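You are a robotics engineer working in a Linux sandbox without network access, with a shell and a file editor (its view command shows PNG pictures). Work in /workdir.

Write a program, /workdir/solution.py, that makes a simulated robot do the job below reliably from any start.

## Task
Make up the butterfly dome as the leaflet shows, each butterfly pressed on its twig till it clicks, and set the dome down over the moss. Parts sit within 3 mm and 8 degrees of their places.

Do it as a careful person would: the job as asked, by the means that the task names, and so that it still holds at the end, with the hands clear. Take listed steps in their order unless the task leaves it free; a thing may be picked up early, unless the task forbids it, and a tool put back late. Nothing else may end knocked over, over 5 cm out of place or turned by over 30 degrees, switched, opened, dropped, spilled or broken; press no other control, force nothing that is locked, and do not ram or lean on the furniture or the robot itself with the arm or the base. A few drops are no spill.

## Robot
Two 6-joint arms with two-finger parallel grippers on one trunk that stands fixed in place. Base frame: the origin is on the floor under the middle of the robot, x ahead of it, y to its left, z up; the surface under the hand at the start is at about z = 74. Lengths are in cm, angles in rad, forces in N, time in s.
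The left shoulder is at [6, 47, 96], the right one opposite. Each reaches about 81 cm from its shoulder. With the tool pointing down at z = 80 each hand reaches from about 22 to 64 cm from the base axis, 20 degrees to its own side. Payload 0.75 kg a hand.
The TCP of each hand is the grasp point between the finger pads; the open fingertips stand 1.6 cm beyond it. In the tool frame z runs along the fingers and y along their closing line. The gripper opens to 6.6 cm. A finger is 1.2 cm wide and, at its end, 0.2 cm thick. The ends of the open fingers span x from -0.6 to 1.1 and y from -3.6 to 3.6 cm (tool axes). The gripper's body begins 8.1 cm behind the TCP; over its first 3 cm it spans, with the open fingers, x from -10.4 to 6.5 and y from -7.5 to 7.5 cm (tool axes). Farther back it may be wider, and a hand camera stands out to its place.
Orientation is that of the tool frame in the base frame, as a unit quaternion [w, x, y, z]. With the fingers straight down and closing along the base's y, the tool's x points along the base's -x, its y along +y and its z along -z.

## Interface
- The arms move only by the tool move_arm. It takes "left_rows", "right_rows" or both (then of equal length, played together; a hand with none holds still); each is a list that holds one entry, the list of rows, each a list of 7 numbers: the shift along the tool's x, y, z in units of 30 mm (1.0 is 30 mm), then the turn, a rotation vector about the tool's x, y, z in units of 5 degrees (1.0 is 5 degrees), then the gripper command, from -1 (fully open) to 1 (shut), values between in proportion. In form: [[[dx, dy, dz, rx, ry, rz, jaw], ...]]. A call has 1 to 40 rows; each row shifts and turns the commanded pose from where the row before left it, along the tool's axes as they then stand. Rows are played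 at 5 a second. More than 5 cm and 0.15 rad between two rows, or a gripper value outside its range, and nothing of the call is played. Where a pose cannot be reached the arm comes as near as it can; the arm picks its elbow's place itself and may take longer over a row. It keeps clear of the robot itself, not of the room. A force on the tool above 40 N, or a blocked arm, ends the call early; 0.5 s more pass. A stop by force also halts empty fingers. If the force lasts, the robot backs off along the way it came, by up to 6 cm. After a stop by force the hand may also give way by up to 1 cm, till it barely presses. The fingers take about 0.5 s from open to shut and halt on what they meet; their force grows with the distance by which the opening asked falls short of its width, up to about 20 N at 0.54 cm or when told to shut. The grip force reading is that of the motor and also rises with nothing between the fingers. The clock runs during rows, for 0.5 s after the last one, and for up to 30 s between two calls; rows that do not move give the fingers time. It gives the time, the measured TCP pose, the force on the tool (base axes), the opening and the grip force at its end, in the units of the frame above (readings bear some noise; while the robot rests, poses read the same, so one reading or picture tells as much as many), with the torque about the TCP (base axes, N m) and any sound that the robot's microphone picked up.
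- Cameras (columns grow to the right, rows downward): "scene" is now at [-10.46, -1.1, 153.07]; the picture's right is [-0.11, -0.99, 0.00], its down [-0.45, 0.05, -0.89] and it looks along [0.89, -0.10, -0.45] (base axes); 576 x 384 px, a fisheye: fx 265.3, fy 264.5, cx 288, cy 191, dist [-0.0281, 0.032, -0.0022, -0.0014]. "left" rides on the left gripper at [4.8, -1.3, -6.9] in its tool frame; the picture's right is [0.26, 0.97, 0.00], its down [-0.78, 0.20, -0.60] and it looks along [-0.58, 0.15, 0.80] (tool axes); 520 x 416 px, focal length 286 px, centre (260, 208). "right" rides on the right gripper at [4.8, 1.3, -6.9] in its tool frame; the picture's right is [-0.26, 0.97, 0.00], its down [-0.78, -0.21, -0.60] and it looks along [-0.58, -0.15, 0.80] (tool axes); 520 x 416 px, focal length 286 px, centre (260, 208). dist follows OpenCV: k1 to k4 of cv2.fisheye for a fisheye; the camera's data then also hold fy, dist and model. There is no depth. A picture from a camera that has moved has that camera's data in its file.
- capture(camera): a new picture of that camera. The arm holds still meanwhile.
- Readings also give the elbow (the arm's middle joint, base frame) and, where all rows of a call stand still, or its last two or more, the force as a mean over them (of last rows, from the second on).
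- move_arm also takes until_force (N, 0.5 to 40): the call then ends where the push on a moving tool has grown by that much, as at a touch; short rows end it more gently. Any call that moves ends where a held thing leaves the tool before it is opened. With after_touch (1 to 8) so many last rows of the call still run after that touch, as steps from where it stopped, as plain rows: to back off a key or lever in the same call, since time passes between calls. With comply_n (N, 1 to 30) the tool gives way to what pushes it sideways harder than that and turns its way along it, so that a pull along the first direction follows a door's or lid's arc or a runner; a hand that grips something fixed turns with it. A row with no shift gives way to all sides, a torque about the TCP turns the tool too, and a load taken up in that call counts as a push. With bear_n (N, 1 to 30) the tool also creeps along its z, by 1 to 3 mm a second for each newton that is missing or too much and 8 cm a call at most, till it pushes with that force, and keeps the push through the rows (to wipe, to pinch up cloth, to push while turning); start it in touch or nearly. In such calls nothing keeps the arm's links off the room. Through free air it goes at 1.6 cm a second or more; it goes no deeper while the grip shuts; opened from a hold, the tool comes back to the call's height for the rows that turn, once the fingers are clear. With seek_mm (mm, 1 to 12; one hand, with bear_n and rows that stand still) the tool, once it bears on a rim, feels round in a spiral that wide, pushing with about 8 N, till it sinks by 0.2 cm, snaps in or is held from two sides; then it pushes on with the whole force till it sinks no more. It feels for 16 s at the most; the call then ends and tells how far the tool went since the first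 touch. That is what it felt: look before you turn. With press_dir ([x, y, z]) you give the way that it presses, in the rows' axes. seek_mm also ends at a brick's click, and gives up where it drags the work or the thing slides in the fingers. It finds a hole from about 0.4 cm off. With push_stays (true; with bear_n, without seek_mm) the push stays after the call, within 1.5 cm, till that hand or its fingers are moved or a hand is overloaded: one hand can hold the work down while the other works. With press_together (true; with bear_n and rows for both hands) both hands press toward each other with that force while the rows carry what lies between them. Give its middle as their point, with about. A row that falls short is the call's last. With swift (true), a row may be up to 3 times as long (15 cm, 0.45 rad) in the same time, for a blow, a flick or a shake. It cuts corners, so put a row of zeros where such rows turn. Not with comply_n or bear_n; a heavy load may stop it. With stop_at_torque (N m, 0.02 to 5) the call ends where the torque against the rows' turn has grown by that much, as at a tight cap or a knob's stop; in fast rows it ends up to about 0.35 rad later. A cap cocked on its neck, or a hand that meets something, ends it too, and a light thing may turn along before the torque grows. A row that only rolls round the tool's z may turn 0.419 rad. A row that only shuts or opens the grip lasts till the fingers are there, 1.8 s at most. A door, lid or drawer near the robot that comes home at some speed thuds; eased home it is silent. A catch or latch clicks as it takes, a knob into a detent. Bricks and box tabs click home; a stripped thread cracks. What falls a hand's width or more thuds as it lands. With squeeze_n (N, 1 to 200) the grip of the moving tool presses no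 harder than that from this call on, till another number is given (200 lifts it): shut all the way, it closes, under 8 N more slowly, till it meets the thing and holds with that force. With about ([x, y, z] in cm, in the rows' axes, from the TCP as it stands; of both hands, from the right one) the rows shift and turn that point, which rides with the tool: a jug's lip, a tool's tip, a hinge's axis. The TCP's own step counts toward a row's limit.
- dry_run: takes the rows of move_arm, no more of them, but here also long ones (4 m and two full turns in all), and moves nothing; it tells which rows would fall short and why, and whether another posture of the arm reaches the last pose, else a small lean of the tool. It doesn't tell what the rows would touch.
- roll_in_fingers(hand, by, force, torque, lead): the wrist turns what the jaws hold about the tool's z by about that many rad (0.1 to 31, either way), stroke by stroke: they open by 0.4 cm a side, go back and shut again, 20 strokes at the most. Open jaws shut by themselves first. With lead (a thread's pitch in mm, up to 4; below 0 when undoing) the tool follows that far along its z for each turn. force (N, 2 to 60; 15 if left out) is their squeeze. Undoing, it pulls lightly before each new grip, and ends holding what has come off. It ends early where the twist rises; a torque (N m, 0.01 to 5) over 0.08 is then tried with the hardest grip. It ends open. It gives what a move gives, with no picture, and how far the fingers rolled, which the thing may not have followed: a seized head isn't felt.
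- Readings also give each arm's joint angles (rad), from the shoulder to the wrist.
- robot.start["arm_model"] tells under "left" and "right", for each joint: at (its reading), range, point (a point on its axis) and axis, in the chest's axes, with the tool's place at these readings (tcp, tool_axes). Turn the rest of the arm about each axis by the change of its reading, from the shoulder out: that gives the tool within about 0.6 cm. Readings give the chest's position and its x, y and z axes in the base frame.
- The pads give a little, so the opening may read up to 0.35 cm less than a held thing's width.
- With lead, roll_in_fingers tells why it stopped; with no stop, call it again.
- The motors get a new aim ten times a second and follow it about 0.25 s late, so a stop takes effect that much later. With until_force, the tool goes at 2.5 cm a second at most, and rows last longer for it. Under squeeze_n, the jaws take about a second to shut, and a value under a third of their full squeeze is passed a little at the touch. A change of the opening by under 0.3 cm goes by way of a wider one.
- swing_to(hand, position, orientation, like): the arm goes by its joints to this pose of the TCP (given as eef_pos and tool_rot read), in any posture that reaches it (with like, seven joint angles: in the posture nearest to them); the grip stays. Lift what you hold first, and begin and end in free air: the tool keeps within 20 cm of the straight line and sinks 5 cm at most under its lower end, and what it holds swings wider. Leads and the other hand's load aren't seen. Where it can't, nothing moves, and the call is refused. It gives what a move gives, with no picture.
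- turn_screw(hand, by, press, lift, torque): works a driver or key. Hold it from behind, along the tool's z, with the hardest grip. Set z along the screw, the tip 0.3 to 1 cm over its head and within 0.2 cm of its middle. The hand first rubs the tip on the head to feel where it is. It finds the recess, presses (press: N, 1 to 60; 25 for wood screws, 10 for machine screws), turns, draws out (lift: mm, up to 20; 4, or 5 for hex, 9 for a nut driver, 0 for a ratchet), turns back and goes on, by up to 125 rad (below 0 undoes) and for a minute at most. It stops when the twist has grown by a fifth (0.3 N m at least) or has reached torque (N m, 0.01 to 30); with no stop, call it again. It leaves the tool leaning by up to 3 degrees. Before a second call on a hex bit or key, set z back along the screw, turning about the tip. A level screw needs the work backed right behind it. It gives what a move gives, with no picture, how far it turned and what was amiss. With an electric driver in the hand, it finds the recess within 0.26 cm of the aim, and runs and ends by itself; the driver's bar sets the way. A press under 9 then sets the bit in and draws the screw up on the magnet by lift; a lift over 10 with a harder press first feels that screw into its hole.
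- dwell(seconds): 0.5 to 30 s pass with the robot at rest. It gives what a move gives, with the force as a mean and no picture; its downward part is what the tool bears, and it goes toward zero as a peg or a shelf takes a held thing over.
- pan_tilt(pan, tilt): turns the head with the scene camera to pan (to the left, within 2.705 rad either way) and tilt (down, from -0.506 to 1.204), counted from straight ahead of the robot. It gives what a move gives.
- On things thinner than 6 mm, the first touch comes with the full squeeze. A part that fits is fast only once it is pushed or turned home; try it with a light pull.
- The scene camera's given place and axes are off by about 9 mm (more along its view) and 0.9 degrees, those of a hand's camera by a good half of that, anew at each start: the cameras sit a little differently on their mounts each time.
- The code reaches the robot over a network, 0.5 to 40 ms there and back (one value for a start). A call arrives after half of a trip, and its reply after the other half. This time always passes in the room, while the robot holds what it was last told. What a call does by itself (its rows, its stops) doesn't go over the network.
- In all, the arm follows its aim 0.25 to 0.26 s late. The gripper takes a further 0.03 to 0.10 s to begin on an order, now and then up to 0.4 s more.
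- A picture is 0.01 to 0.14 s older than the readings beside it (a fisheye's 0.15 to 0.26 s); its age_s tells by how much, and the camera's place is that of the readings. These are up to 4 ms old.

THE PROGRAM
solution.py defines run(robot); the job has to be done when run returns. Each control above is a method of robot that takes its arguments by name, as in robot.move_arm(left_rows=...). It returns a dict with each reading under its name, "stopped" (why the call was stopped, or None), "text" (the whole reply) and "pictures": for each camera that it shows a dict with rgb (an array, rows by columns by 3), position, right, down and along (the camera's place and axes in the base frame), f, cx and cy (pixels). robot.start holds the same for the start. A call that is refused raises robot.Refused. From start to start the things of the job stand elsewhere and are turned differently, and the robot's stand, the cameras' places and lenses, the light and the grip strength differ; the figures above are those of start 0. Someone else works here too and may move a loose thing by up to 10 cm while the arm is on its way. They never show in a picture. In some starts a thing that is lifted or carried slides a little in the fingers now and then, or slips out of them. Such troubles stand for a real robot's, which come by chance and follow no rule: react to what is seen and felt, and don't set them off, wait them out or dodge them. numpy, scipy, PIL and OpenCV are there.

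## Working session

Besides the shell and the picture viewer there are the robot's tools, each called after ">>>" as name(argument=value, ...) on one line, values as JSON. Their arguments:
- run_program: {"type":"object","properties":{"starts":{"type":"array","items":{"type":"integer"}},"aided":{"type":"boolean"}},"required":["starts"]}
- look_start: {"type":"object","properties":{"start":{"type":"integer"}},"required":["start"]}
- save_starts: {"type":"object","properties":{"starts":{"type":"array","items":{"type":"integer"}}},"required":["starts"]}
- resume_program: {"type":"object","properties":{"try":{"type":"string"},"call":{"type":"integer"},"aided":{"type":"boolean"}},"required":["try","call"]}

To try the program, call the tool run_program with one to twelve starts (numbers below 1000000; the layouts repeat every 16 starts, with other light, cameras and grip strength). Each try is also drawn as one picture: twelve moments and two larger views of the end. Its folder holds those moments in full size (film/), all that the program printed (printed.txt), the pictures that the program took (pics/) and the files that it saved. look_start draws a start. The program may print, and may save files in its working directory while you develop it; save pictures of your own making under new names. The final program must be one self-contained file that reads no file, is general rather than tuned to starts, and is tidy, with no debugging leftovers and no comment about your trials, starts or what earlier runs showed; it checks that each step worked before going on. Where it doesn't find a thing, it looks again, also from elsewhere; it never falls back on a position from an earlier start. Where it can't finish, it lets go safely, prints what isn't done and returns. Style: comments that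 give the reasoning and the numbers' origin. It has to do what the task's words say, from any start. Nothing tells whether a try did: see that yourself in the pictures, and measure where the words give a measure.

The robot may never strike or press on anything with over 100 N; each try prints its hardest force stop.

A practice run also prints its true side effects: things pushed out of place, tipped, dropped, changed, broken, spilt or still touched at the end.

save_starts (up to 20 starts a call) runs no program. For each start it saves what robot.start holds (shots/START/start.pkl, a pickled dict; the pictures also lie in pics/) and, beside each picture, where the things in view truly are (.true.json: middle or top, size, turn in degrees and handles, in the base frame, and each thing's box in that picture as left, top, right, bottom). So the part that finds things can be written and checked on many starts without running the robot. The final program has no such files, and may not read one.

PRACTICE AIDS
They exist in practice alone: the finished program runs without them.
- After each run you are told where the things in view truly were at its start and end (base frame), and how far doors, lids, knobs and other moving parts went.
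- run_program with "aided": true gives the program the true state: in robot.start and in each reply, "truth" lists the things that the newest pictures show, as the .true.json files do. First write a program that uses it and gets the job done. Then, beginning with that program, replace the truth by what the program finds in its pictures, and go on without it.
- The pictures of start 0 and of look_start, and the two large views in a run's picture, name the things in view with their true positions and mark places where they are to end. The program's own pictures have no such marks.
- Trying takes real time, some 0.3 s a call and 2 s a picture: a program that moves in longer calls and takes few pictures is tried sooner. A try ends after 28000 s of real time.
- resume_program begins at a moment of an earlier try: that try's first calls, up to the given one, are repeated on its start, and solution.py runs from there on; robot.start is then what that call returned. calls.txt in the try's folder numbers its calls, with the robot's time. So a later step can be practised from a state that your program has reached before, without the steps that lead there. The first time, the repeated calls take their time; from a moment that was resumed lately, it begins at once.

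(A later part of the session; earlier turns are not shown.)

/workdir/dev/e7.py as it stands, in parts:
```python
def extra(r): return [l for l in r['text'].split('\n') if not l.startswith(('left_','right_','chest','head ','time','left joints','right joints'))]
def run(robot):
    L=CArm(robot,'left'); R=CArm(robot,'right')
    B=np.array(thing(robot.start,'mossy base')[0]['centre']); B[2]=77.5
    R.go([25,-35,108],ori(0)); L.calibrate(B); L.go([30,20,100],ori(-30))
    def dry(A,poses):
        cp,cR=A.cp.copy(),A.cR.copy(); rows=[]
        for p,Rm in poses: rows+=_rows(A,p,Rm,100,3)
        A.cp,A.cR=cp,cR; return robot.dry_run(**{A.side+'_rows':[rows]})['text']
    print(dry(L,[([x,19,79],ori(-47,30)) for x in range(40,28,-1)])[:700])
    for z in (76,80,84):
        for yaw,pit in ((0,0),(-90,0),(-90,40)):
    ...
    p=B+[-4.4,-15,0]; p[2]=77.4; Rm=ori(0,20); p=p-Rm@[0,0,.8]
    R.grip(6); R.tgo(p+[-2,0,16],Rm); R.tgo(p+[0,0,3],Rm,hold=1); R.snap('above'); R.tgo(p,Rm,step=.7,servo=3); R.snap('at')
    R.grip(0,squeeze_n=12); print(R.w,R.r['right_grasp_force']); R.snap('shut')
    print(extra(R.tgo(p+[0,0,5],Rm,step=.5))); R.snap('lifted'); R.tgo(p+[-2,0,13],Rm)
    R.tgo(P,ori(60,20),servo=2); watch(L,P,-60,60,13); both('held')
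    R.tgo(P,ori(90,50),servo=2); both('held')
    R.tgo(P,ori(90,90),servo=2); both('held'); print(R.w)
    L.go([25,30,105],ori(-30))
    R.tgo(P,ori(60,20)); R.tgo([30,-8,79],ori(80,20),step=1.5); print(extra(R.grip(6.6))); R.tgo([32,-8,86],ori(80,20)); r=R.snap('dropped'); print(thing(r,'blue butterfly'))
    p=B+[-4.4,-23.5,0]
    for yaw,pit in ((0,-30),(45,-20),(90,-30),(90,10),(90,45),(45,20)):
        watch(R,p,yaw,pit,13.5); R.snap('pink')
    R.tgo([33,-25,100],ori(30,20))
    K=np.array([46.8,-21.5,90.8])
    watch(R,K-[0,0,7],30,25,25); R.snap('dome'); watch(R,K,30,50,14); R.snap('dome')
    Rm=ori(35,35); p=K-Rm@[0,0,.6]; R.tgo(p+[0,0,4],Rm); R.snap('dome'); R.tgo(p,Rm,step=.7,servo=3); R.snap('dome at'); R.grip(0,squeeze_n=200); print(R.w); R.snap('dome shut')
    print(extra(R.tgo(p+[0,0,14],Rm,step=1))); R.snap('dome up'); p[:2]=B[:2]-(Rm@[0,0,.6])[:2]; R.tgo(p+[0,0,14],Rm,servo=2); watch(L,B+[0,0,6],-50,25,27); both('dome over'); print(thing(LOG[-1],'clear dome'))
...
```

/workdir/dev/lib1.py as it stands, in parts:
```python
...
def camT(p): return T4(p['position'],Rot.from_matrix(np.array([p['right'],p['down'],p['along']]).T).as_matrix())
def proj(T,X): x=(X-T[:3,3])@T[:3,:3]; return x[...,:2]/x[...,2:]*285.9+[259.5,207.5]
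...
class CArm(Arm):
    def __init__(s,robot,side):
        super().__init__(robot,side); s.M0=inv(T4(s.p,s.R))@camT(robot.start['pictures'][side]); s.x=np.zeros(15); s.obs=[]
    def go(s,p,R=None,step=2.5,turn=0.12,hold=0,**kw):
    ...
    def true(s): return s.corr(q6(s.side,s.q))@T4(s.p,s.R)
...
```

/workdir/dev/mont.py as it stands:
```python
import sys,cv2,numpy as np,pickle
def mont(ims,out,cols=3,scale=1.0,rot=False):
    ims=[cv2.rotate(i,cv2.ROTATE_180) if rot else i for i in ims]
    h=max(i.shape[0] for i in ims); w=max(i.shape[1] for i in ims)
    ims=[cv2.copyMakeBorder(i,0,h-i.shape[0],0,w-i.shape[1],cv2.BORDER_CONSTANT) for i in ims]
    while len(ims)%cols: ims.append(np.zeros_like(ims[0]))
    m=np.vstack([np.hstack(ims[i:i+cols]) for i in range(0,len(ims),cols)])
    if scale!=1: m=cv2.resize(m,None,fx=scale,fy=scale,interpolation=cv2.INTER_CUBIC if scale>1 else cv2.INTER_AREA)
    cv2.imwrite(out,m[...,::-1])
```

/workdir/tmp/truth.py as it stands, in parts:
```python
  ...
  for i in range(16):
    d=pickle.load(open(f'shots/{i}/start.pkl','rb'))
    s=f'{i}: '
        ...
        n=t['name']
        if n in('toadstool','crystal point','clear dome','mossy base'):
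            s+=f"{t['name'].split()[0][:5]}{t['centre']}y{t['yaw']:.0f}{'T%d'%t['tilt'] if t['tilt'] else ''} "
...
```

```bash
cd /workdir; sed -n 6p runs/009_start8/printed.txt | cut -c1-630; python3 -c "
import sys; sys.path.insert(0,'dev')
from mont import *
L=pickle.load(open('runs/009_start8/log.pkl','rb'))
print([(i,l['tag'],l['cam'][0],[t['centre'] for t in l['truth'] if t['name']=='clear dome']) for i,l in enumerate(L) if i>9])
mont([L[i]['rgb'] for i in (12,13,14,16,18,20,24,25,27)],'tmp/a.png',3,1.1,True)
"
```

```text
left hand would fall short: row 10, 11, 12 (row 10: joint 4, 6 at its end (1 is at the shoulder); short by 0.7 cm and 0.0 rad; another posture of the arm reaches the last pose)
[(10, 'above', 'r', [[46.8, -21.5, 83.3]]), (11, 'at', 'r', [[46.8, -21.5, 83.3]]), (12, 'shut', 'r', [[46.8, -21.5, 83.3]]), (13, 'lifted', 'r', [[46.8, -21.5, 83.3]]), (14, 'held', 'l', [[46.8, -21.5, 83.3]]), (15, 'held', 'r', [[46.8, -21.5, 83.3]]), (16, 'held', 'l', [[46.8, -21.5, 83.3]]), (17, 'held', 'r', [[46.8, -21.5, 83.3]]), (18, 'held', 'l', [[46.8, -21.5, 83.3]]), (19, 'held', 'r', [[46.8, -21.5, 83.3]]), (20, 'dropped', 'r', [[46.8, -21.5, 83.3]]), (21, 'pink', 'r', [[46.9, -22.2, 83.3]]), (22, 'pink', 'r', [[43.6, -17.8, 84.2]]), (23, 'pink', 'r', [[43.3, -15.6, 84.1]]), (24, 'pink', 'r', [[42.9, -16.1, 83.6]]), (25, 'pink', 'r', [[42.9, -16.1, 83.6]]), (26, 'pink', 'r', [[42.9, -16.1, 83.6]]), (27, 'dome', 'r', [[42.9, -16.1, 83.6]]), (28, 'dome', 'r', [[42.9, -16.1, 83.6]]), (29, 'dome', 'r', [[42.9, -16.1, 83.6]]), (30, 'dome at', 'r', [[42.9, -16.1, 83.6]]), (31, 'dome shut', 'r', [[42.9, -16.1, 83.6]]), (32, 'dome up', 'r', [[42.9, -16.1, 83.6]]), (33, 'dome over', 'l', [[42.9, -16.1, 83.6]]), (34, 'dome over', 'r', [[42.9, -16.1, 83.6]]), (35, 'dome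 low', 'l', [[42.9, -16.1, 83.6]]), (36, 'dome low', 'r', [[42.9, -16.1, 83.6]]), (37, 'dome down', 'l', [[42.9, -16.1, 83.6]]), (38, 'dome down', 'r', [[42.9, -16.1, 83.6]]), (39, 'end', 'l', [[42.9, -16.1, 83.6]]), (40, 'end', 'r', [[42.9, -16.1, 83.6]])]
```

View /workdir/tmp/a.png

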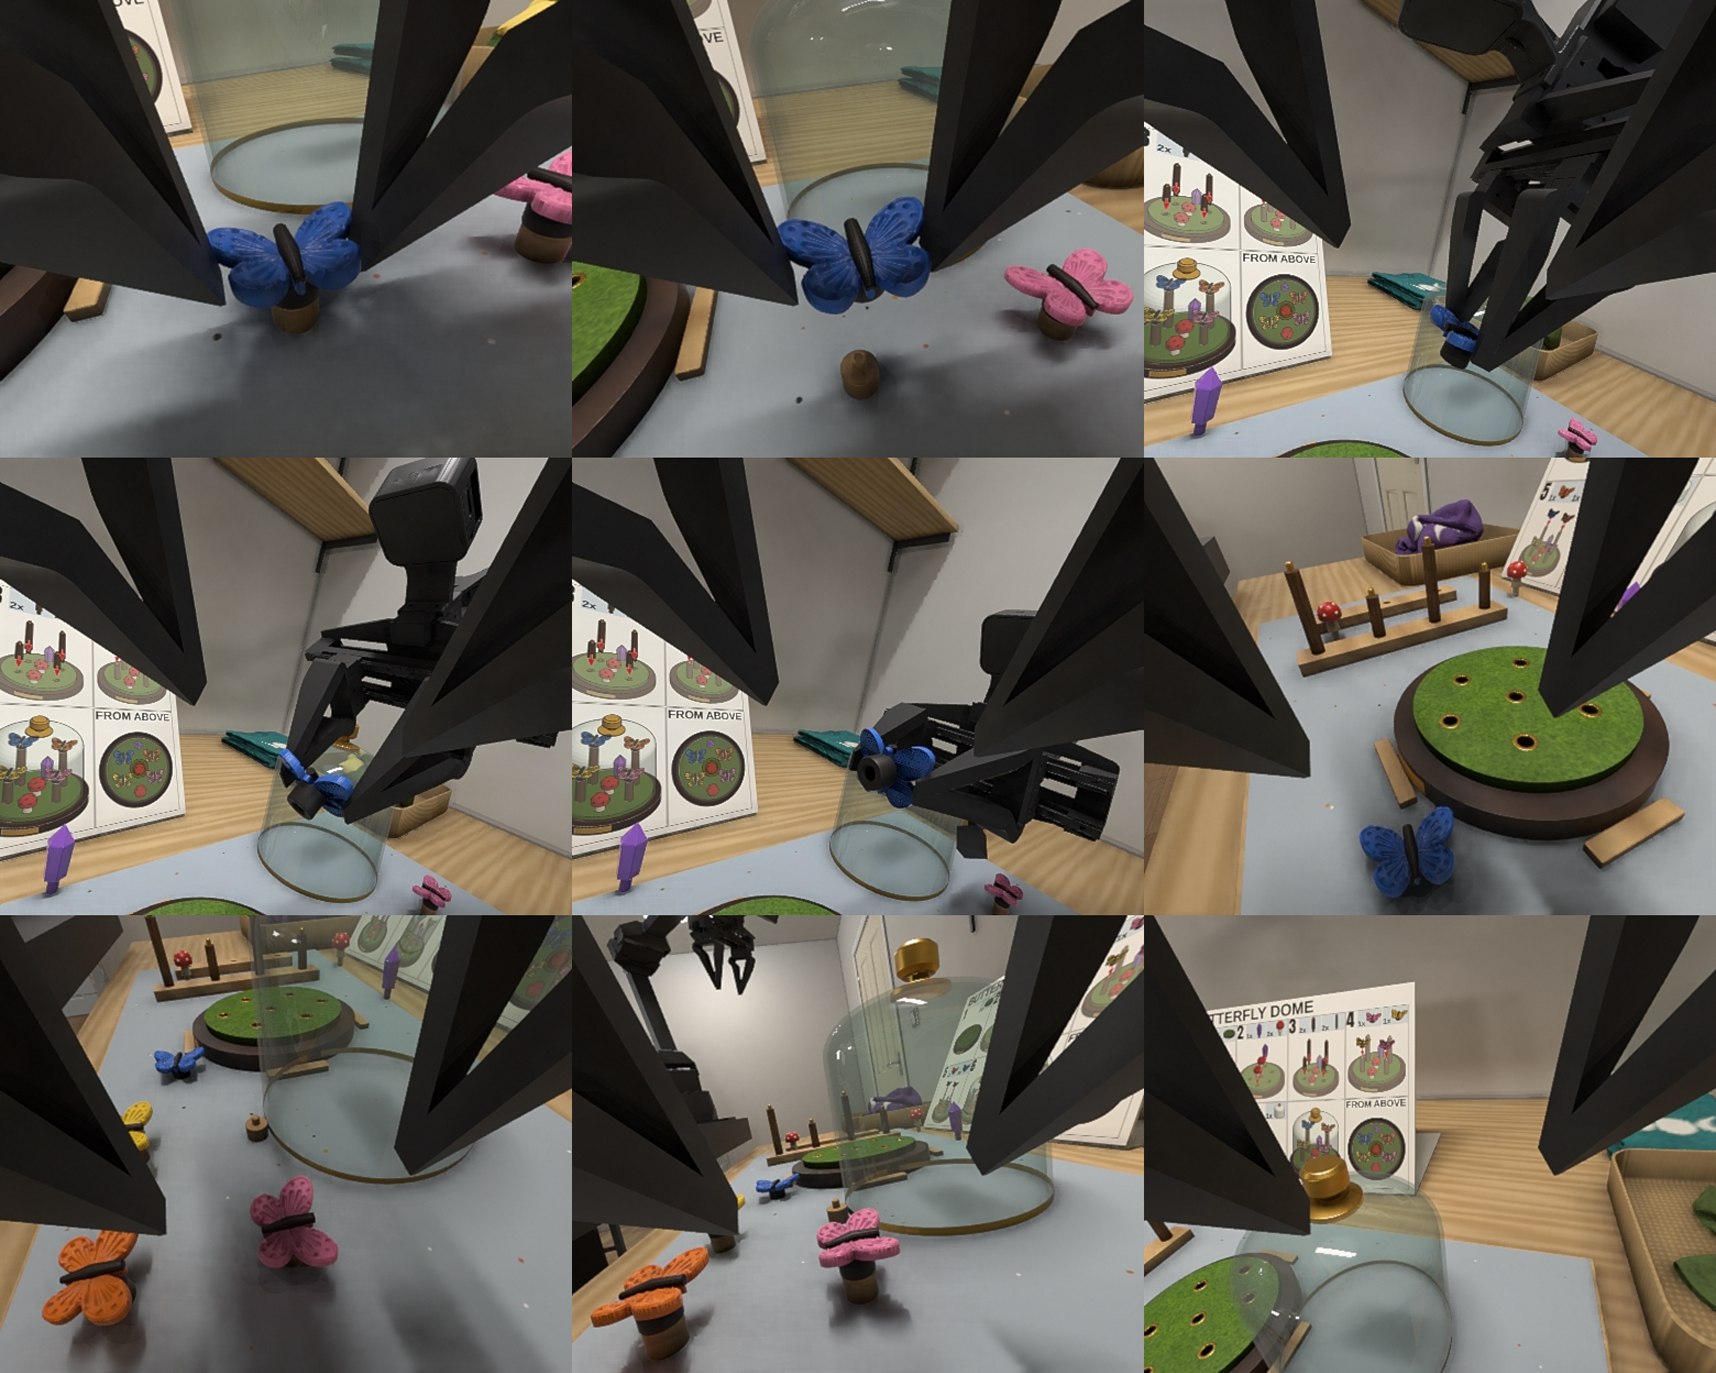

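```bash
cd /workdir
python3 -c "
import sys; sys.path.insert(0,'dev')
from mont import *
L=pickle.load(open('runs/008_start8/log.pkl','rb'))
I=[]
for i in (10,13):
    im=(255*(L[i]['rgb']/255.)**.5).astype(np.uint8)[130:]; im=cv2.resize(im,None,fx=3,fy=3,interpolation=cv2.INTER_CUBIC)
    for x in range(0,520,20):
        cv2.putText(im,str(x),(x*3-10,12),0,.4,(255,0,0))
        for y in range(140,416,20): cv2.circle(im,(x*3+1,(y-130)*3+1),1,(255,0,0),-1); cv2.putText(im,str(y),(0,(y-130)*3),0,.4,(255,0,0))
    I.append(im)
mont(I,'tmp/a.png',1,.9)
"
```

```text
(no output)
```

View /workdir/tmp/a.png

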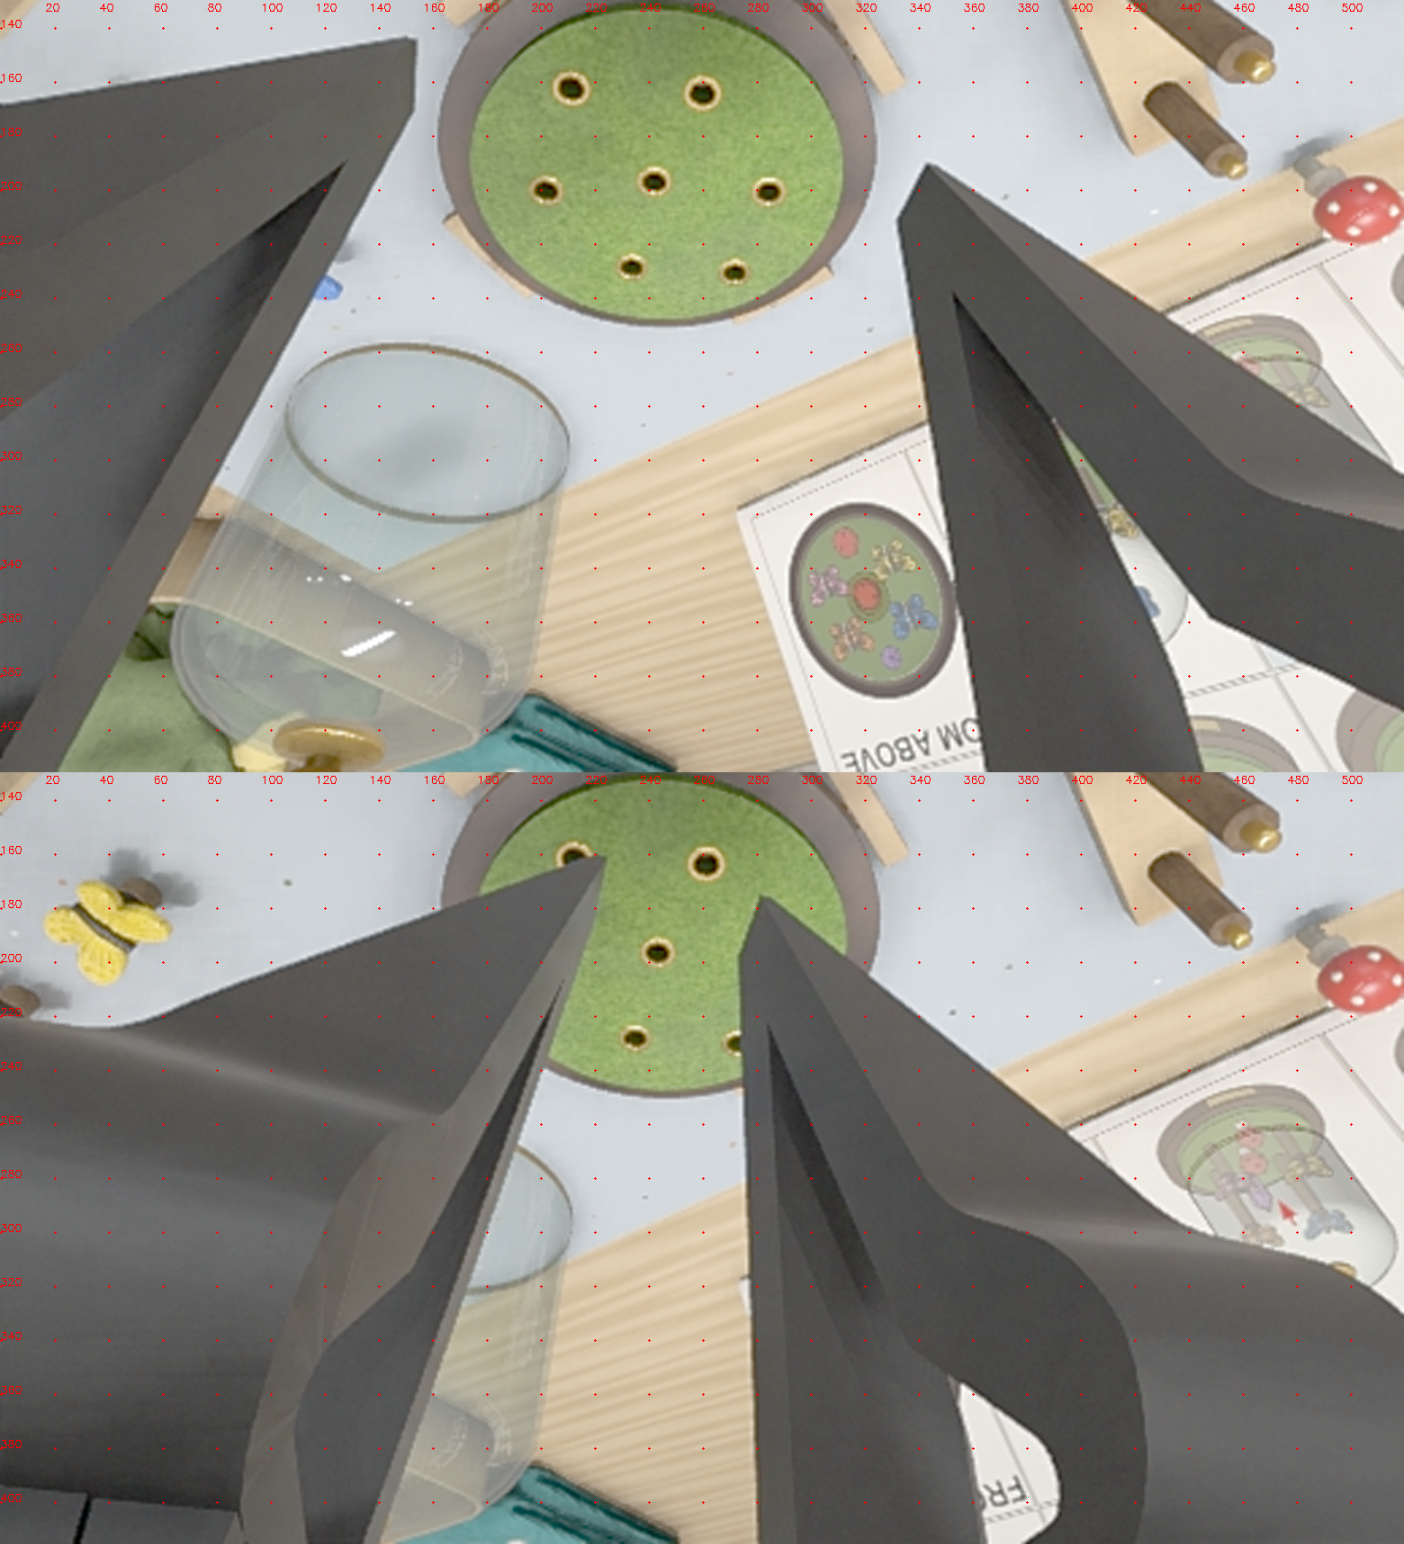

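```bash
cd /workdir; cat > tmp/col.py <<'E'
import sys; sys.path.insert(0,'dev')
from mont import *
exec(open('dev/lib0.py').read()+open('dev/lib1.py').read())
H={}; crops=[]
for i in range(16):
    d=pickle.load(open(f'shots/{i}/start.pkl','rb')); s=''
    T=json.load(open(f'shots/{i}/pics/000_scene.true.json'))['things']; C=np.array([t for t in T if 'board' in t['name']][0]['centre']); C[2]=75.1
    G=np.array([[x,y,0] for x in np.arange(-14,14.1,1) for y in np.arange(-31,31.1,1)])+C
    for cam in('left','right'):
        p=d['pictures'][cam]; uv=proj(camT(p),G).round().astype(int); ok=(uv>=0).all(1)&(uv<[520,416]).all(1); c=p['rgb'][uv[ok,1],uv[ok,0]].astype(float)
        c=c[(c.min(1)>80)&(c[:,2]>.85*c[:,0])&(c.min(1)>.6*c.max(1))]; m=np.median(c,0); s+=f'{m} {len(c)} '
        im=p['rgb']/m*np.array([.62,.68,.74]); hsv=cv2.cvtColor(cv2.GaussianBlur(im.astype(np.float32),(0,0),.7),cv2.COLOR_RGB2HSV)
        for t in json.load(open(f'shots/{i}/pics/000_{cam}.true.json'))['things']:
            if 'box' in t:
                l,tp,r,b=t['box']; H.setdefault(t['name'],[]).append(hsv[tp:b,l:r].reshape(-1,3))
        H.setdefault('all',[]).append(hsv[::3,::3].reshape(-1,3))
    print(i,s)
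ims=[]
for k in ['toadstool','crystal point','long twig','blue butterfly','orange butterfly','yellow butterfly','pink butterfly','mossy base','clear dome','all']:
    h=np.concatenate(H[k]); h=h[h[:,2]>.08]
    D=np.histogram2d(h[:,1],(h[:,0]+60)%360,bins=(100,360),range=((0,1),(0,360)))[0]; V=np.histogram2d(h[:,1],(h[:,0]+60)%360,bins=(100,360),range=((0,1),(0,360)),weights=h[:,2])[0]/(D+1e-9)
    im=cv2.applyColorMap((np.clip(V,0,1)*255).astype(np.uint8),cv2.COLORMAP_JET)[...,::-1]*np.clip(np.log1p(D)/np.log1p(np.percentile(D[D>0],97)),0,1)[...,None]
    im=cv2.resize(im.astype(np.uint8),None,fx=2,fy=2,interpolation=0)
    for x in range(0,360,20): cv2.putText(im,str((x-60)%360),(x*2,197),0,.3,(255,255,255)); im[::10,x*2]=255
    for y in range(0,200,40): im[y,::10]=255
    cv2.putText(im,k,(340,150),0,.6,(255,255,255)); ims.append(im)
mont(ims,'tmp/a.png',2)
E
python3 tmp/col.py
```

```text
0 [185. 196. 201.] 449 [156. 166. 175.] 868 
1 [220. 221. 219.] 636 [195. 204. 211.] 864 
2 [174. 178. 175.] 529 [164. 179. 184.] 900 
3 [158.  160.  160.5] 692 [154. 164. 167.] 828 
4 [164.5 168.  172. ] 632 [171. 177. 182.] 864 
5 [165. 185. 209.] 445 [144. 154. 166.] 786 
6 [193. 184. 174.] 419 [165. 175. 178.] 874 
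7 [144. 160. 174.] 722 [149. 163. 175.] 813 
8 [150. 157. 162.] 554 [132. 135. 135.] 741 
9 [227. 232. 221.] 191 [228. 233. 225.] 739 
10 [169. 160. 161.] 580 [164. 166. 166.] 867 
11 [161.5 179.5 191. ] 614 [159. 167. 170.] 849 
12 [180.  190.5 196.5] 574 [193. 200. 215.] 836 
13 [160. 172. 175.] 441 [166.  174.  177.5] 924 
14 [198. 210. 225.] 650 [193. 209. 220.] 952 
15 [244. 246. 247.] 580 [190. 197. 207.] 760 
```

View /workdir/tmp/a.png

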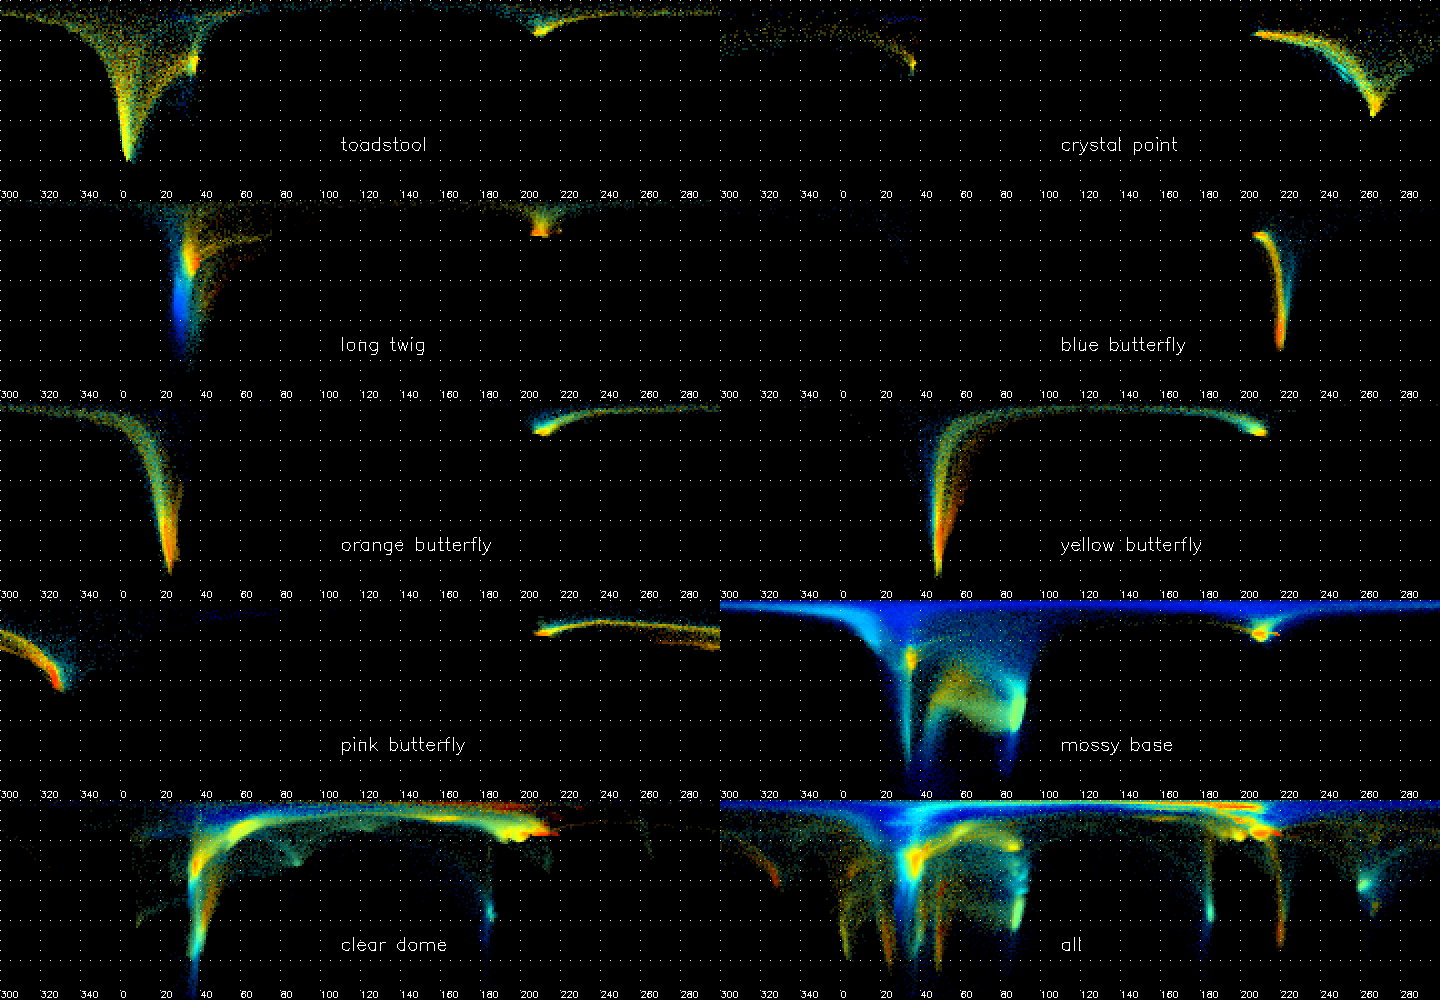

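```bash
cd /workdir; mkdir -p src; cat > src/a_head.py <<'E'
"""Make up the butterfly dome as its leaflet shows.

Leaflet: (2) the crystal into the rear hole, the toadstools into the middle and the front one;
(3) the long twigs into the rear pair of holes, the short ones into the front pair; (4) yellow
and pink onto the short twigs; (5) blue and orange onto the long ones, all heads to the rear;
(6) the dome over the moss.

The arms are read a centimetre and some degrees wrong, and the pegs need a millimetre. So each arm
is first calibrated on the base, and each part is then placed by eye: its outline and that of its
place are fitted in the same pictures, one by the carrying hand and one, from the side, by the other.

Lengths are in cm and angles in rad. A pose is a 4 x 4 matrix, in the base frame unless said otherwise.
"""
import itertools

import cv2
import numpy as np
from scipy.optimize import least_squares
from scipy.spatial import ConvexHull
from scipy.spatial.transform import Rotation

DEG = np.pi / 180
UP = np.array([0.0, 0.0, 1.0])


class Failed(Exception):
    """A step did not work; the message says how."""


# ---------------------------------------------------------------- poses

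def rot(vector):
    return Rotation.from_rotvec(vector).as_matrix()


def rotvec(matrix):
    return Rotation.from_matrix(matrix).as_rotvec()


def about(axis, angle):
    """Rotation matrices about coordinate axis 0, 1 or 2, for one angle or an array of them."""
    cos, sin = np.cos(angle), np.sin(angle)
    i, j = (axis + 1) % 3, (axis + 2) % 3
    matrix = np.zeros(np.shape(angle) + (3, 3))
    matrix[..., axis, axis] = 1
    matrix[..., i, i], matrix[..., i, j], matrix[..., j, i], matrix[..., j, j] = cos, -sin, sin, cos
    return matrix


def make_pose(position, rotation=np.eye(3)):
    position = np.asarray(position, float)
    pose = np.zeros(np.broadcast_shapes(position.shape[:-1], rotation.shape[:-2]) + (4, 4))
    pose[..., :3, :3], pose[..., :3, 3], pose[..., 3, 3] = rotation, position, 1
    return pose


def shifted(pose, shift):
    return make_pose(shift) @ pose


def turned(pose, rotation, pivot):
    return make_pose(pivot - rotation @ pivot, rotation) @ pose


def apply(pose, points):
    """Rows of points, carried by one pose or by each of a stack of poses."""
    points = np.asarray(points, float)
    if points.ndim == 1:
        return pose[..., :3, :3] @ points + pose[..., :3, 3]
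    return points @ np.swapaxes(pose[..., :3, :3], -1, -2) + pose[..., None, :3, 3]


def length(vectors):
    return np.sqrt(np.sum(np.square(vectors), axis=-1))


def unit(vectors):
    return vectors / np.maximum(length(vectors), 1e-9)[..., None]


def wrap(angle, period=2 * np.pi):
    return (angle + period / 2) % period - period / 2


def lean_of(pose):
    """The angle between a pose's z and the vertical."""
    return np.arccos(np.clip(pose[..., 2, 2], -1, 1))


def swing(a, b):
    """The shortest rotation that takes unit vector a to b."""
    axis = np.cross(a, b)
    if length(axis) < 1e-6:
        axis = np.cross(a, np.eye(3)[np.argmin(np.abs(a))])
    return rot(unit(axis) * np.arccos(np.clip(a @ b, -1, 1)))


def yaw_of(pose):
    """The heading of a pose's x, once the pose is set upright."""
    x = swing(pose[:3, 2], UP) @ pose[:3, 0]
    return np.arctan2(x[1], x[0])


inverse = np.linalg.inv

E
cat > src/c_vision.py <<'E'

# ---------------------------------------------------------------- pictures

# Pictures are balanced so that the board has this colour; the hues below hold after that.
BOARD_RGB = np.array([0.62, 0.68, 0.74])
# Per colour: the middle and half width of its hue (degrees), its saturation and its brightness.
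COLOURS = {
    "red": (1, 11, (0.42, 2), (0.08, 9)),
    "orange": (22, 8, (0.52, 2), (0.26, 9)),
    "yellow": (51, 9, (0.48, 2), (0.2, 9)),
    "blue": (220, 16, (0.40, 2), (0.1, 9)),
    "pink": (331, 19, (0.20, 2), (0.2, 9)),
    "purple": (268, 26, (0.27, 2), (0.08, 9)),
    "moss": (88, 22, (0.33, 2), (0.05, 9)),
    "brass": (39, 11, (0.50, 2), (0.12, 9)),
    "bark": (27, 17, (0.30, 2), (0.04, 0.46)),
    "cream": (35, 180, (-1, 0.24), (0.24, 9)),
    "black": (0, 999, (-1, 0.36), (-1, 0.30)),
}


class View:
    """A picture with its camera's pose (x right, y down, z along)."""

    def __init__(self, picture, pose, blockers=()):
        self.rgb = np.asarray(picture["rgb"], np.float32)
        self.pose = pose
        self.blockers = list(blockers)  # (pose, solids) of the fingers that were in front of it
        self.focal = np.array([picture["f"], picture.get("fy", picture["f"])])
        self.centre = np.array([picture["cx"], picture["cy"]]) - 0.5
        self.dist = picture.get("dist")
        self.size = np.array(self.rgb.shape[1::-1])
        self.balance(255 * BOARD_RGB)

    def balance(self, board_rgb):
        self.image = cv2.GaussianBlur(self.rgb * (BOARD_RGB / board_rgb).astype(np.float32), (0, 0), 0.7)
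        self.masks = {}

    def mask(self, colour):
        """How well each pixel has this colour, from 0 to 1."""
        if colour == "hole":
            return 1 - self.mask("moss")
        if colour not in self.masks:
            middle, half, saturations, values = COLOURS[colour]
            hue, saturation, value = cv2.split(cv2.cvtColor(self.image, cv2.COLOR_RGB2HSV))
            saturation *= value / (value + 0.01)  # in the dark, grain alone looks like colour
            margins = [(half - np.abs(wrap(hue - middle, 360))) / 4,
                       (saturation - saturations[0]) / 0.1, (saturations[1] - saturation) / 0.1,
                       (value - values[0]) / 0.04, (values[1] - value) / 0.1]
            if colour == "cream":  # pale like the board, but not bluish
                margins.append((self.image[..., 0] / (self.image[..., 2] + 1e-3) - 0.93) / 0.06)
            self.masks[colour] = np.clip(np.minimum.reduce(margins) + 0.5, 0, 1).astype(np.float32)
        return self.masks[colour]

    def project(self, points):
        local = apply(inverse(self.pose), points)
        flat = local[..., :2] / np.maximum(local[..., 2:], 0.5)
        if self.dist is not None:
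            radius = np.maximum(length(flat), 1e-9)[..., None]
            flat = flat / radius * self._fisheye(np.arctan(radius))
        return flat * self.focal + self.centre

    def _fisheye(self, angle):
        return angle * np.polyval([*self.dist[::-1], 1], angle ** 2)

    def ray(self, pixels):
        flat = (np.asarray(pixels, float) - self.centre) / self.focal
        if self.dist is not None:
            radius, angles = np.maximum(length(flat), 1e-9)[..., None], np.linspace(0, 1.45, 300)
            flat = flat / radius * np.tan(np.interp(radius, self._fisheye(angles), angles))
        return unit(np.concatenate([flat, np.ones_like(flat[..., :1])], -1)) @ self.pose[:3, :3].T

    def at_height(self, pixels, z):
        ray = self.ray(pixels)
        return self.pose[:3, 3] + ray * (z - self.pose[2, 3]) / np.minimum(ray[..., 2:], -1e-3)

    def frames(self, pixels, margin=3):
        return np.all((pixels >= margin) & (pixels <= self.size - 1 - margin), axis=-1)

    def sees(self, points, blockers=()):
        """Which of the points are in the picture, and behind neither the fingers nor the blockers."""
        seen = self.frames(self.project(points))
        for pose, solids in self.blockers + list(blockers):
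            back = inverse(pose)
            eye, local = apply(back, self.pose[:3, 3]), apply(back, points)
            for solid in solids:
                seen &= ~solid.hides(eye, local)
        return seen

    def blobs(self, colour, join=3):
        """(middle, area) of each patch of a colour; gaps of `join` pixels are bridged."""
        mask = (self.mask(colour) > 0.5).astype(np.uint8)
        mask = cv2.morphologyEx(mask, cv2.MORPH_CLOSE, np.ones((join, join), np.uint8))
        _, _, stats, middles = cv2.connectedComponentsWithStats(mask)
        return list(zip(middles[1:], stats[1:, cv2.CC_STAT_AREA]))


def sample(image, pixels):
    pixels = np.asarray(pixels, np.float32)
    if pixels.ndim == 2:
        return sample(image, pixels[None])[0] if len(pixels) else np.zeros((0,) + image.shape[2:])
    return cv2.remap(image, pixels[..., 0], pixels[..., 1], cv2.INTER_LINEAR, borderMode=cv2.BORDER_REPLICATE)


def outline(view, solids, pose, blockers=()):
    """The visible outline of a thing: points in its own frame, outward normals in the picture, colours."""
    rims = []
    for solid in solids:
        pixels = view.project(apply(pose, solid.corners))
        ring = cv2.convexHull(pixels.astype(np.float32), returnPoints=False)[:, 0]
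        ring = np.append(ring, ring[0])
        sides = np.diff(pixels[ring], axis=0)
        normals = unit(sides[:, ::-1] * [1, -1])
        run = np.append(0, np.cumsum(length(sides)))
        steps = np.arange(1, run[-1], max(2, run[-1] / 250))
        side = np.searchsorted(run, steps) - 1
        share = ((steps - run[side]) / np.diff(run)[side])[:, None]
        points = solid.corners[ring[side]] * (1 - share) + solid.corners[ring[side + 1]] * share
        rims.append((points, normals[side], normals, np.sum(normals * pixels[ring[:-1]], axis=1)))
    points, normals = (np.concatenate([rim[k] for rim in rims]) for k in (0, 1))
    owner = np.repeat(np.arange(len(solids)), [len(rim[0]) for rim in rims])
    colours = np.array([solid.colour for solid in solids])[owner]
    pixels, keep = view.project(apply(pose, points)), view.sees(apply(pose, points), blockers)
    eye = apply(inverse(pose), view.pose[:3, 3])
    for index, (solid, (_, _, sides, offsets)) in enumerate(zip(solids, rims)):
        # Over another solid of the thing there is an edge only in front of it and in another colour.
        over = (owner != index) & (np.max(pixels @ sides.T - offsets, axis=1) < 1)
        keep[over] &= (colours[over] != solid.colour) & ~solid.hides(eye, points[over])
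    return points[keep], normals[keep], colours[keep]


def find_edges(view, pixels, normals, colours, reach):
    """Along each normal, where its colour ends: the offset in pixels and how clear the edge is (0 to 1)."""
    offsets = np.arange(-reach - 4, reach + 4.1, 0.5)
    lines = pixels[:, None] + offsets[:, None] * normals[:, None]
    inside = np.zeros(lines.shape[:2])
    for colour in set(colours):
        inside[colours == colour] = sample(view.mask(colour), lines[colours == colour])
    # The colour tells which edge it is (1 to 3 pixels to either side); the gradient, where exactly.
    mean = cv2.blur(inside, (5, 1))
    drop = np.clip(mean[:, 3:-11] - mean[:, 11:-3], 0, 1)
    profile = sample(view.image, lines)
    slope = length(profile[:, 8:-6] - profile[:, 6:-8])
    offsets = offsets[7:-7]
    merit = drop * np.sqrt(slope) / (1 + (offsets / (reach + 1)) ** 2)
    peak = (slope[:, 1:-1] >= slope[:, :-2]) & (slope[:, 1:-1] >= slope[:, 2:])
    best = np.argmax(merit[:, 1:-1] * peak, axis=1) + 1
    row = np.arange(len(best))
    before, top, after = slope[row, best - 1], slope[row, best], slope[row, best + 1]
    fraction = np.clip((after - before) / np.maximum(2 * (2 * top - before - after), 1e-9), -0.5, 0.5)
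    clear = np.clip(drop[row, best] / 0.35 - 0.6, 0, 1) * peak[row, best - 1]
    return offsets[best] + 0.5 * fraction, clear


class Fit:
    """The pose at which a thing's outline lies on the edges in some views.

    `spread` is how far the guess may be off: turns about, then shifts along, the axes of `frame`
    (by default the base's axes at the thing's origin). `reaches` are the search widths in pixels,
    one for each round. `shares` tells for each view how much of the outline found its edge.
    """

    def __init__(self, views, solids, guess, spread, blockers=(), frame=None, reaches=(12, 8, 5, 3, 2, 2)):
        frame = make_pose(guess[:3, 3]) if frame is None else frame
        prior = np.diag(1 / np.square(spread))
        state, self.pose = np.zeros(6), guess
        for reach in reaches:
            pivot = apply(frame, state[3:])
            found = [self._edges(view, solids, blockers, reach, pivot, frame[:3, :3]) for view in views]
            slopes, gaps, clear = (np.concatenate(column) for column in zip(*found))
            step, noise = np.zeros(6), 0.5 + 0.4 * reach  # neighbouring edges err alike, so trust them little
            for width in (2 * reach, reach, 0.5 * reach, 0.3 * reach):
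                weight = clear / (1 + ((gaps - slopes @ step) / (width + 0.4)) ** 2) ** 2 / noise ** 2
                self.information = slopes.T @ (slopes * weight[:, None])
                step = np.linalg.solve(self.information + prior, slopes.T @ (weight * gaps) - prior @ state)
            state += step
            self.pose = frame @ make_pose(state[3:], rot(state[:3])) @ inverse(frame) @ guess
        self.hits = np.array([np.sum((c > 0.3) & (np.abs(g - s @ step) < 1.3)) for s, g, c in found])
        self.counts = np.array([len(gaps) for _, gaps, _ in found])
        self.shares = self.hits / np.maximum(self.counts, 12)
        self.share = self.hits.sum() / max(self.counts.sum(), 12)

    def _edges(self, view, solids, blockers, reach, pivot, axes):
        """Per outline point: how it moves along its normal with the pose, its gap to the edge, its weight."""
        points, normals, colours = outline(view, solids, self.pose, blockers)
        if not len(points):
            return np.zeros((0, 6)), np.zeros(0), np.zeros(0)
        points = apply(self.pose, points)
        pixels = view.project(points)
        slope = np.stack([np.sum((view.project(points + 1e-3 * axis) - pixels) * normals, axis=1) / 1e-3
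                          for axis in np.eye(3)], axis=1)
        slopes = np.hstack([np.cross(points - pivot, slope) @ axes, slope @ axes])
        return (slopes, *find_edges(view, pixels, normals, colours, reach))

E
cat > src/b0_solid.py <<'E'

# ---------------------------------------------------------------- shapes

class Solid:
    """A convex piece of a thing, of one colour."""

    def __init__(self, colour, corners):
        self.colour = colour
        self.corners = np.array(corners, float)
        self.planes = np.unique(ConvexHull(self.corners).equations.round(4), axis=0)
        self.middle = (self.corners.min(0) + self.corners.max(0)) / 2
        self.radius = length(self.corners - self.middle).max()

    def hides(self, eye, points):
        """Which points lie in or behind this solid, seen from the eye."""
        hidden = length(np.cross(unit(points - eye), self.middle - eye)) < self.radius
        if hidden.any():
            start = self.planes[:, :3] @ eye + self.planes[:, 3]
            rate = (points[hidden] - eye) @ self.planes[:, :3].T + 1e-12
            crossing = -start / rate
            enter = np.max(np.where(rate < 0, crossing, 0), axis=1)
            leave = np.min(np.where(rate > 0, crossing, 1), axis=1)
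            hidden[hidden] = enter < np.minimum(leave, 1)
        return hidden


def lathe(colour, profile, sides=24, at=(0, 0)):
    """A solid of revolution about z from (radius, height) pairs."""
    angles = np.arange(sides) * 2 * np.pi / sides
    return Solid(colour, [(at[0] + r * np.cos(a), at[1] + r * np.sin(a), z) for r, z in profile for a in angles])

E
cat > dev/shapefit.py <<'E'
import sys; sys.path.insert(0,'dev')
from mont import *
for f in ('a_head','b0_solid','c_vision'): exec(open(f'src/{f}.py').read())
np.set_printoptions(precision=3, suppress=True, linewidth=200)
def draw(view,solids,pose,blockers=(),z=4,pad=14,box=None,size=380):
    pts,n,c=outline(view,solids,pose,blockers); uv=view.project(apply(pose,pts)); g,cl=find_edges(view,uv,n,c,2)
    allp=view.project(apply(pose,np.concatenate([s.corners for s in solids]))) if box is None else np.array(box)
    mid=(allp.min(0)+allp.max(0))/2; z=size/(np.ptp(allp,axis=0).max()+2*pad)
    A=np.array([[-z,0,size/2+z*mid[0]],[0,-z,size/2+z*mid[1]]])
    im=cv2.warpAffine((255*(view.rgb/255)**.75).astype(np.uint8),A,(size,size),flags=cv2.INTER_CUBIC)
    for p,gg,k in zip(uv,g,cl):
        q=A@[*p,1]; cv2.circle(im,(int(round(q[0])),int(round(q[1]))),1,(0,255,255) if k>.3 and abs(gg)<1.3 else (255,0,255),-1)
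    return im
def sdist(view,solid,pose,P):
    uv=view.project(apply(pose,solid.corners)); ring=cv2.convexHull(uv.astype(np.float32),returnPoints=False)[:,0]; ring=np.append(ring,ring[0])
    n=unit(np.diff(uv[ring],axis=0)[:,::-1]*[1,-1]); return (P@n.T-(n*uv[ring[:-1]]).sum(1)).max(1)
def shapefit(make,p0,sd,groups,rounds=(5,4,3,2,2),extra=None):
    # groups: dict(views, pose, spread, blockers)
    p=np.array(p0,float); p0=p.copy(); k=len(p)
    for g in groups: g['x']=np.zeros(6); g['p0']=g['pose']
    def ps(g,x): return make_pose(g['p0'][:3,3]+x[3:],rot(x[:3])@g['p0'][:3,:3])
    for reach in rounds:
        S=make(p); E=[]
        for gi,g in enumerate(groups):
            for v in g['views']:
                pts,n,c=outline(v,S,g['pose'],g.get('blockers',())); uv=v.project(apply(g['pose'],pts))
                if not len(uv): continue
                gap,cl=find_edges(v,uv,n,c,reach); own=np.argmin([np.abs(sdist(v,s,g['pose'],uv))+9*(c!=s.colour) for s in S],axis=0)
                for si in range(len(S)):
                    m=(own==si)&(cl>.5)
                    if m.any(): E.append((gi,v,si,(uv+gap[:,None]*n)[m]))
        cache={}
        def res(y):
            key=y[:k].tobytes()
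            if key not in cache: cache[key]=make(y[:k])
            S=cache[key]; P=[ps(g,y[k+6*i:k+6*i+6]) for i,g in enumerate(groups)]
            r=np.concatenate([sdist(v,S[si],P[gi],Q) for gi,v,si,Q in E]); r=np.sign(r)*np.sqrt(np.log1p((r/.7)**2))*.7
            return np.r_[r,(y[:k]-p0)/sd,np.concatenate([y[k+6*i:k+6*i+6]/g['spread'] for i,g in enumerate(groups)]),extra(S) if extra else []]
        f=least_squares(res,np.r_[p,np.concatenate([g['x'] for g in groups])],diff_step=None,max_nfev=8); p=f.x[:k]
        for i,g in enumerate(groups): g['x']=f.x[k+6*i:k+6*i+6]; g['pose']=ps(g,g['x'])
    print('params',np.round(p,3).tolist(),'rms',f.fun.std())
    return p
W={'left':np.array([150,157,162.]),'right':np.array([132,135,135.])*1.1}
def mkview(l):
    v=View(l['pictures'][l['cam']],l['T']); v.balance(W[l['cam']]); return v
L8=pickle.load(open('runs/008_start8/log.pkl','rb')); L9=pickle.load(open('runs/009_start8/log.pkl','rb'))
E
cat > tmp/f1.py <<'E'
exec(open('dev/shapefit.py').read())
# finger wedge in the nominal tool frame, from the start pictures
def finger(p,w):
    xa,xb,zt,t0,xA,xB,yi,tA,tB,y0=p; out=[]
    for s in (1,-1):
        out.append(Solid('black',[(x,s*(w/2+y0+y),z) for x,y,z in [(xa,0,zt),(xa,t0,zt),(xb,0,zt),(xb,t0,zt),(xA,yi,-3),(xA,yi+tA,-3),(xB,yi,-3),(xB,yi+tB,-3)]]))
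    return out
p=[.5,-.5,1.6,.1,2.2,-1.5,.2,1.3,1.3,0]
G=[]
for i in range(16):
    d=pickle.load(open(f'shots/{i}/start.pkl','rb'))
    for cam in('left','right'):
        pic=d['pictures'][cam]; q=d[cam+'_tool_rot']; T=make_pose(d[cam+'_eef_pos'],Rotation.from_quat(q[1:]+q[:1]).as_matrix())
        C=make_pose(pic['position'],Rotation.from_matrix(np.array([pic['right'],pic['down'],pic['along']]).T).as_matrix())
        v=View(pic,inverse(T)@C,[(np.eye(4),[Solid('black',list(itertools.product((-3,2.8),(-6,6),(-3.5,-2.6))))])])
        f=Fit([v],finger(p,6.6),np.eye(4),[.005]*3+[.4]*3,reaches=(30,20,12,8,5,3))
        G.append(dict(views=[v],pose=f.pose,spread=np.array([.005]*3+[.3]*3)))
for it in range(2):
    p=shapefit(lambda p:finger(p,6.6),p,np.array([.3,.3,.3,.05,.5,.5,.3,.3,.3,.01]),G,rounds=(12,6,3))
    X=np.array([g['pose'][:3,3] for g in G]); print(X[::2].mean(0),X[1::2].mean(0),X.std(0))
    m=X.mean(0); p[[0,1,4,5]]+=m[0]; p[2]+=m[2]
    for g in G: g['pose']=shifted(g['pose'],-m*[1,0,1])
print(p, G[16]['pose'][:3,3],G[17]['pose'][:3,3],np.degrees(np.std([rotvec(g['pose'][:3,:3]) for g in G],axis=0)))
mont([draw(g['views'][0],finger(p,6.6),g['pose'],box=[[0,100],[520,416]],size=700,pad=0) for g in G[:2]],'tmp/a.png',2)
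E
time python3 tmp/f1.py
```

```text
Traceback (most recent call last):
  File "/workdir/tmp/f1.py", line 19, in <module>
    p=shapefit(lambda p:finger(p,6.6),p,np.array([.3,.3,.3,.05,.5,.5,.3,.3,.3,.01]),G,rounds=(12,6,3))
  File "<string>", line 39, in shapefit
  File "<string>", line 37, in res
ValueError: need at least one array to concatenate

real	0m1.049s
user	0m0.806s
sys	0m0.327s
```

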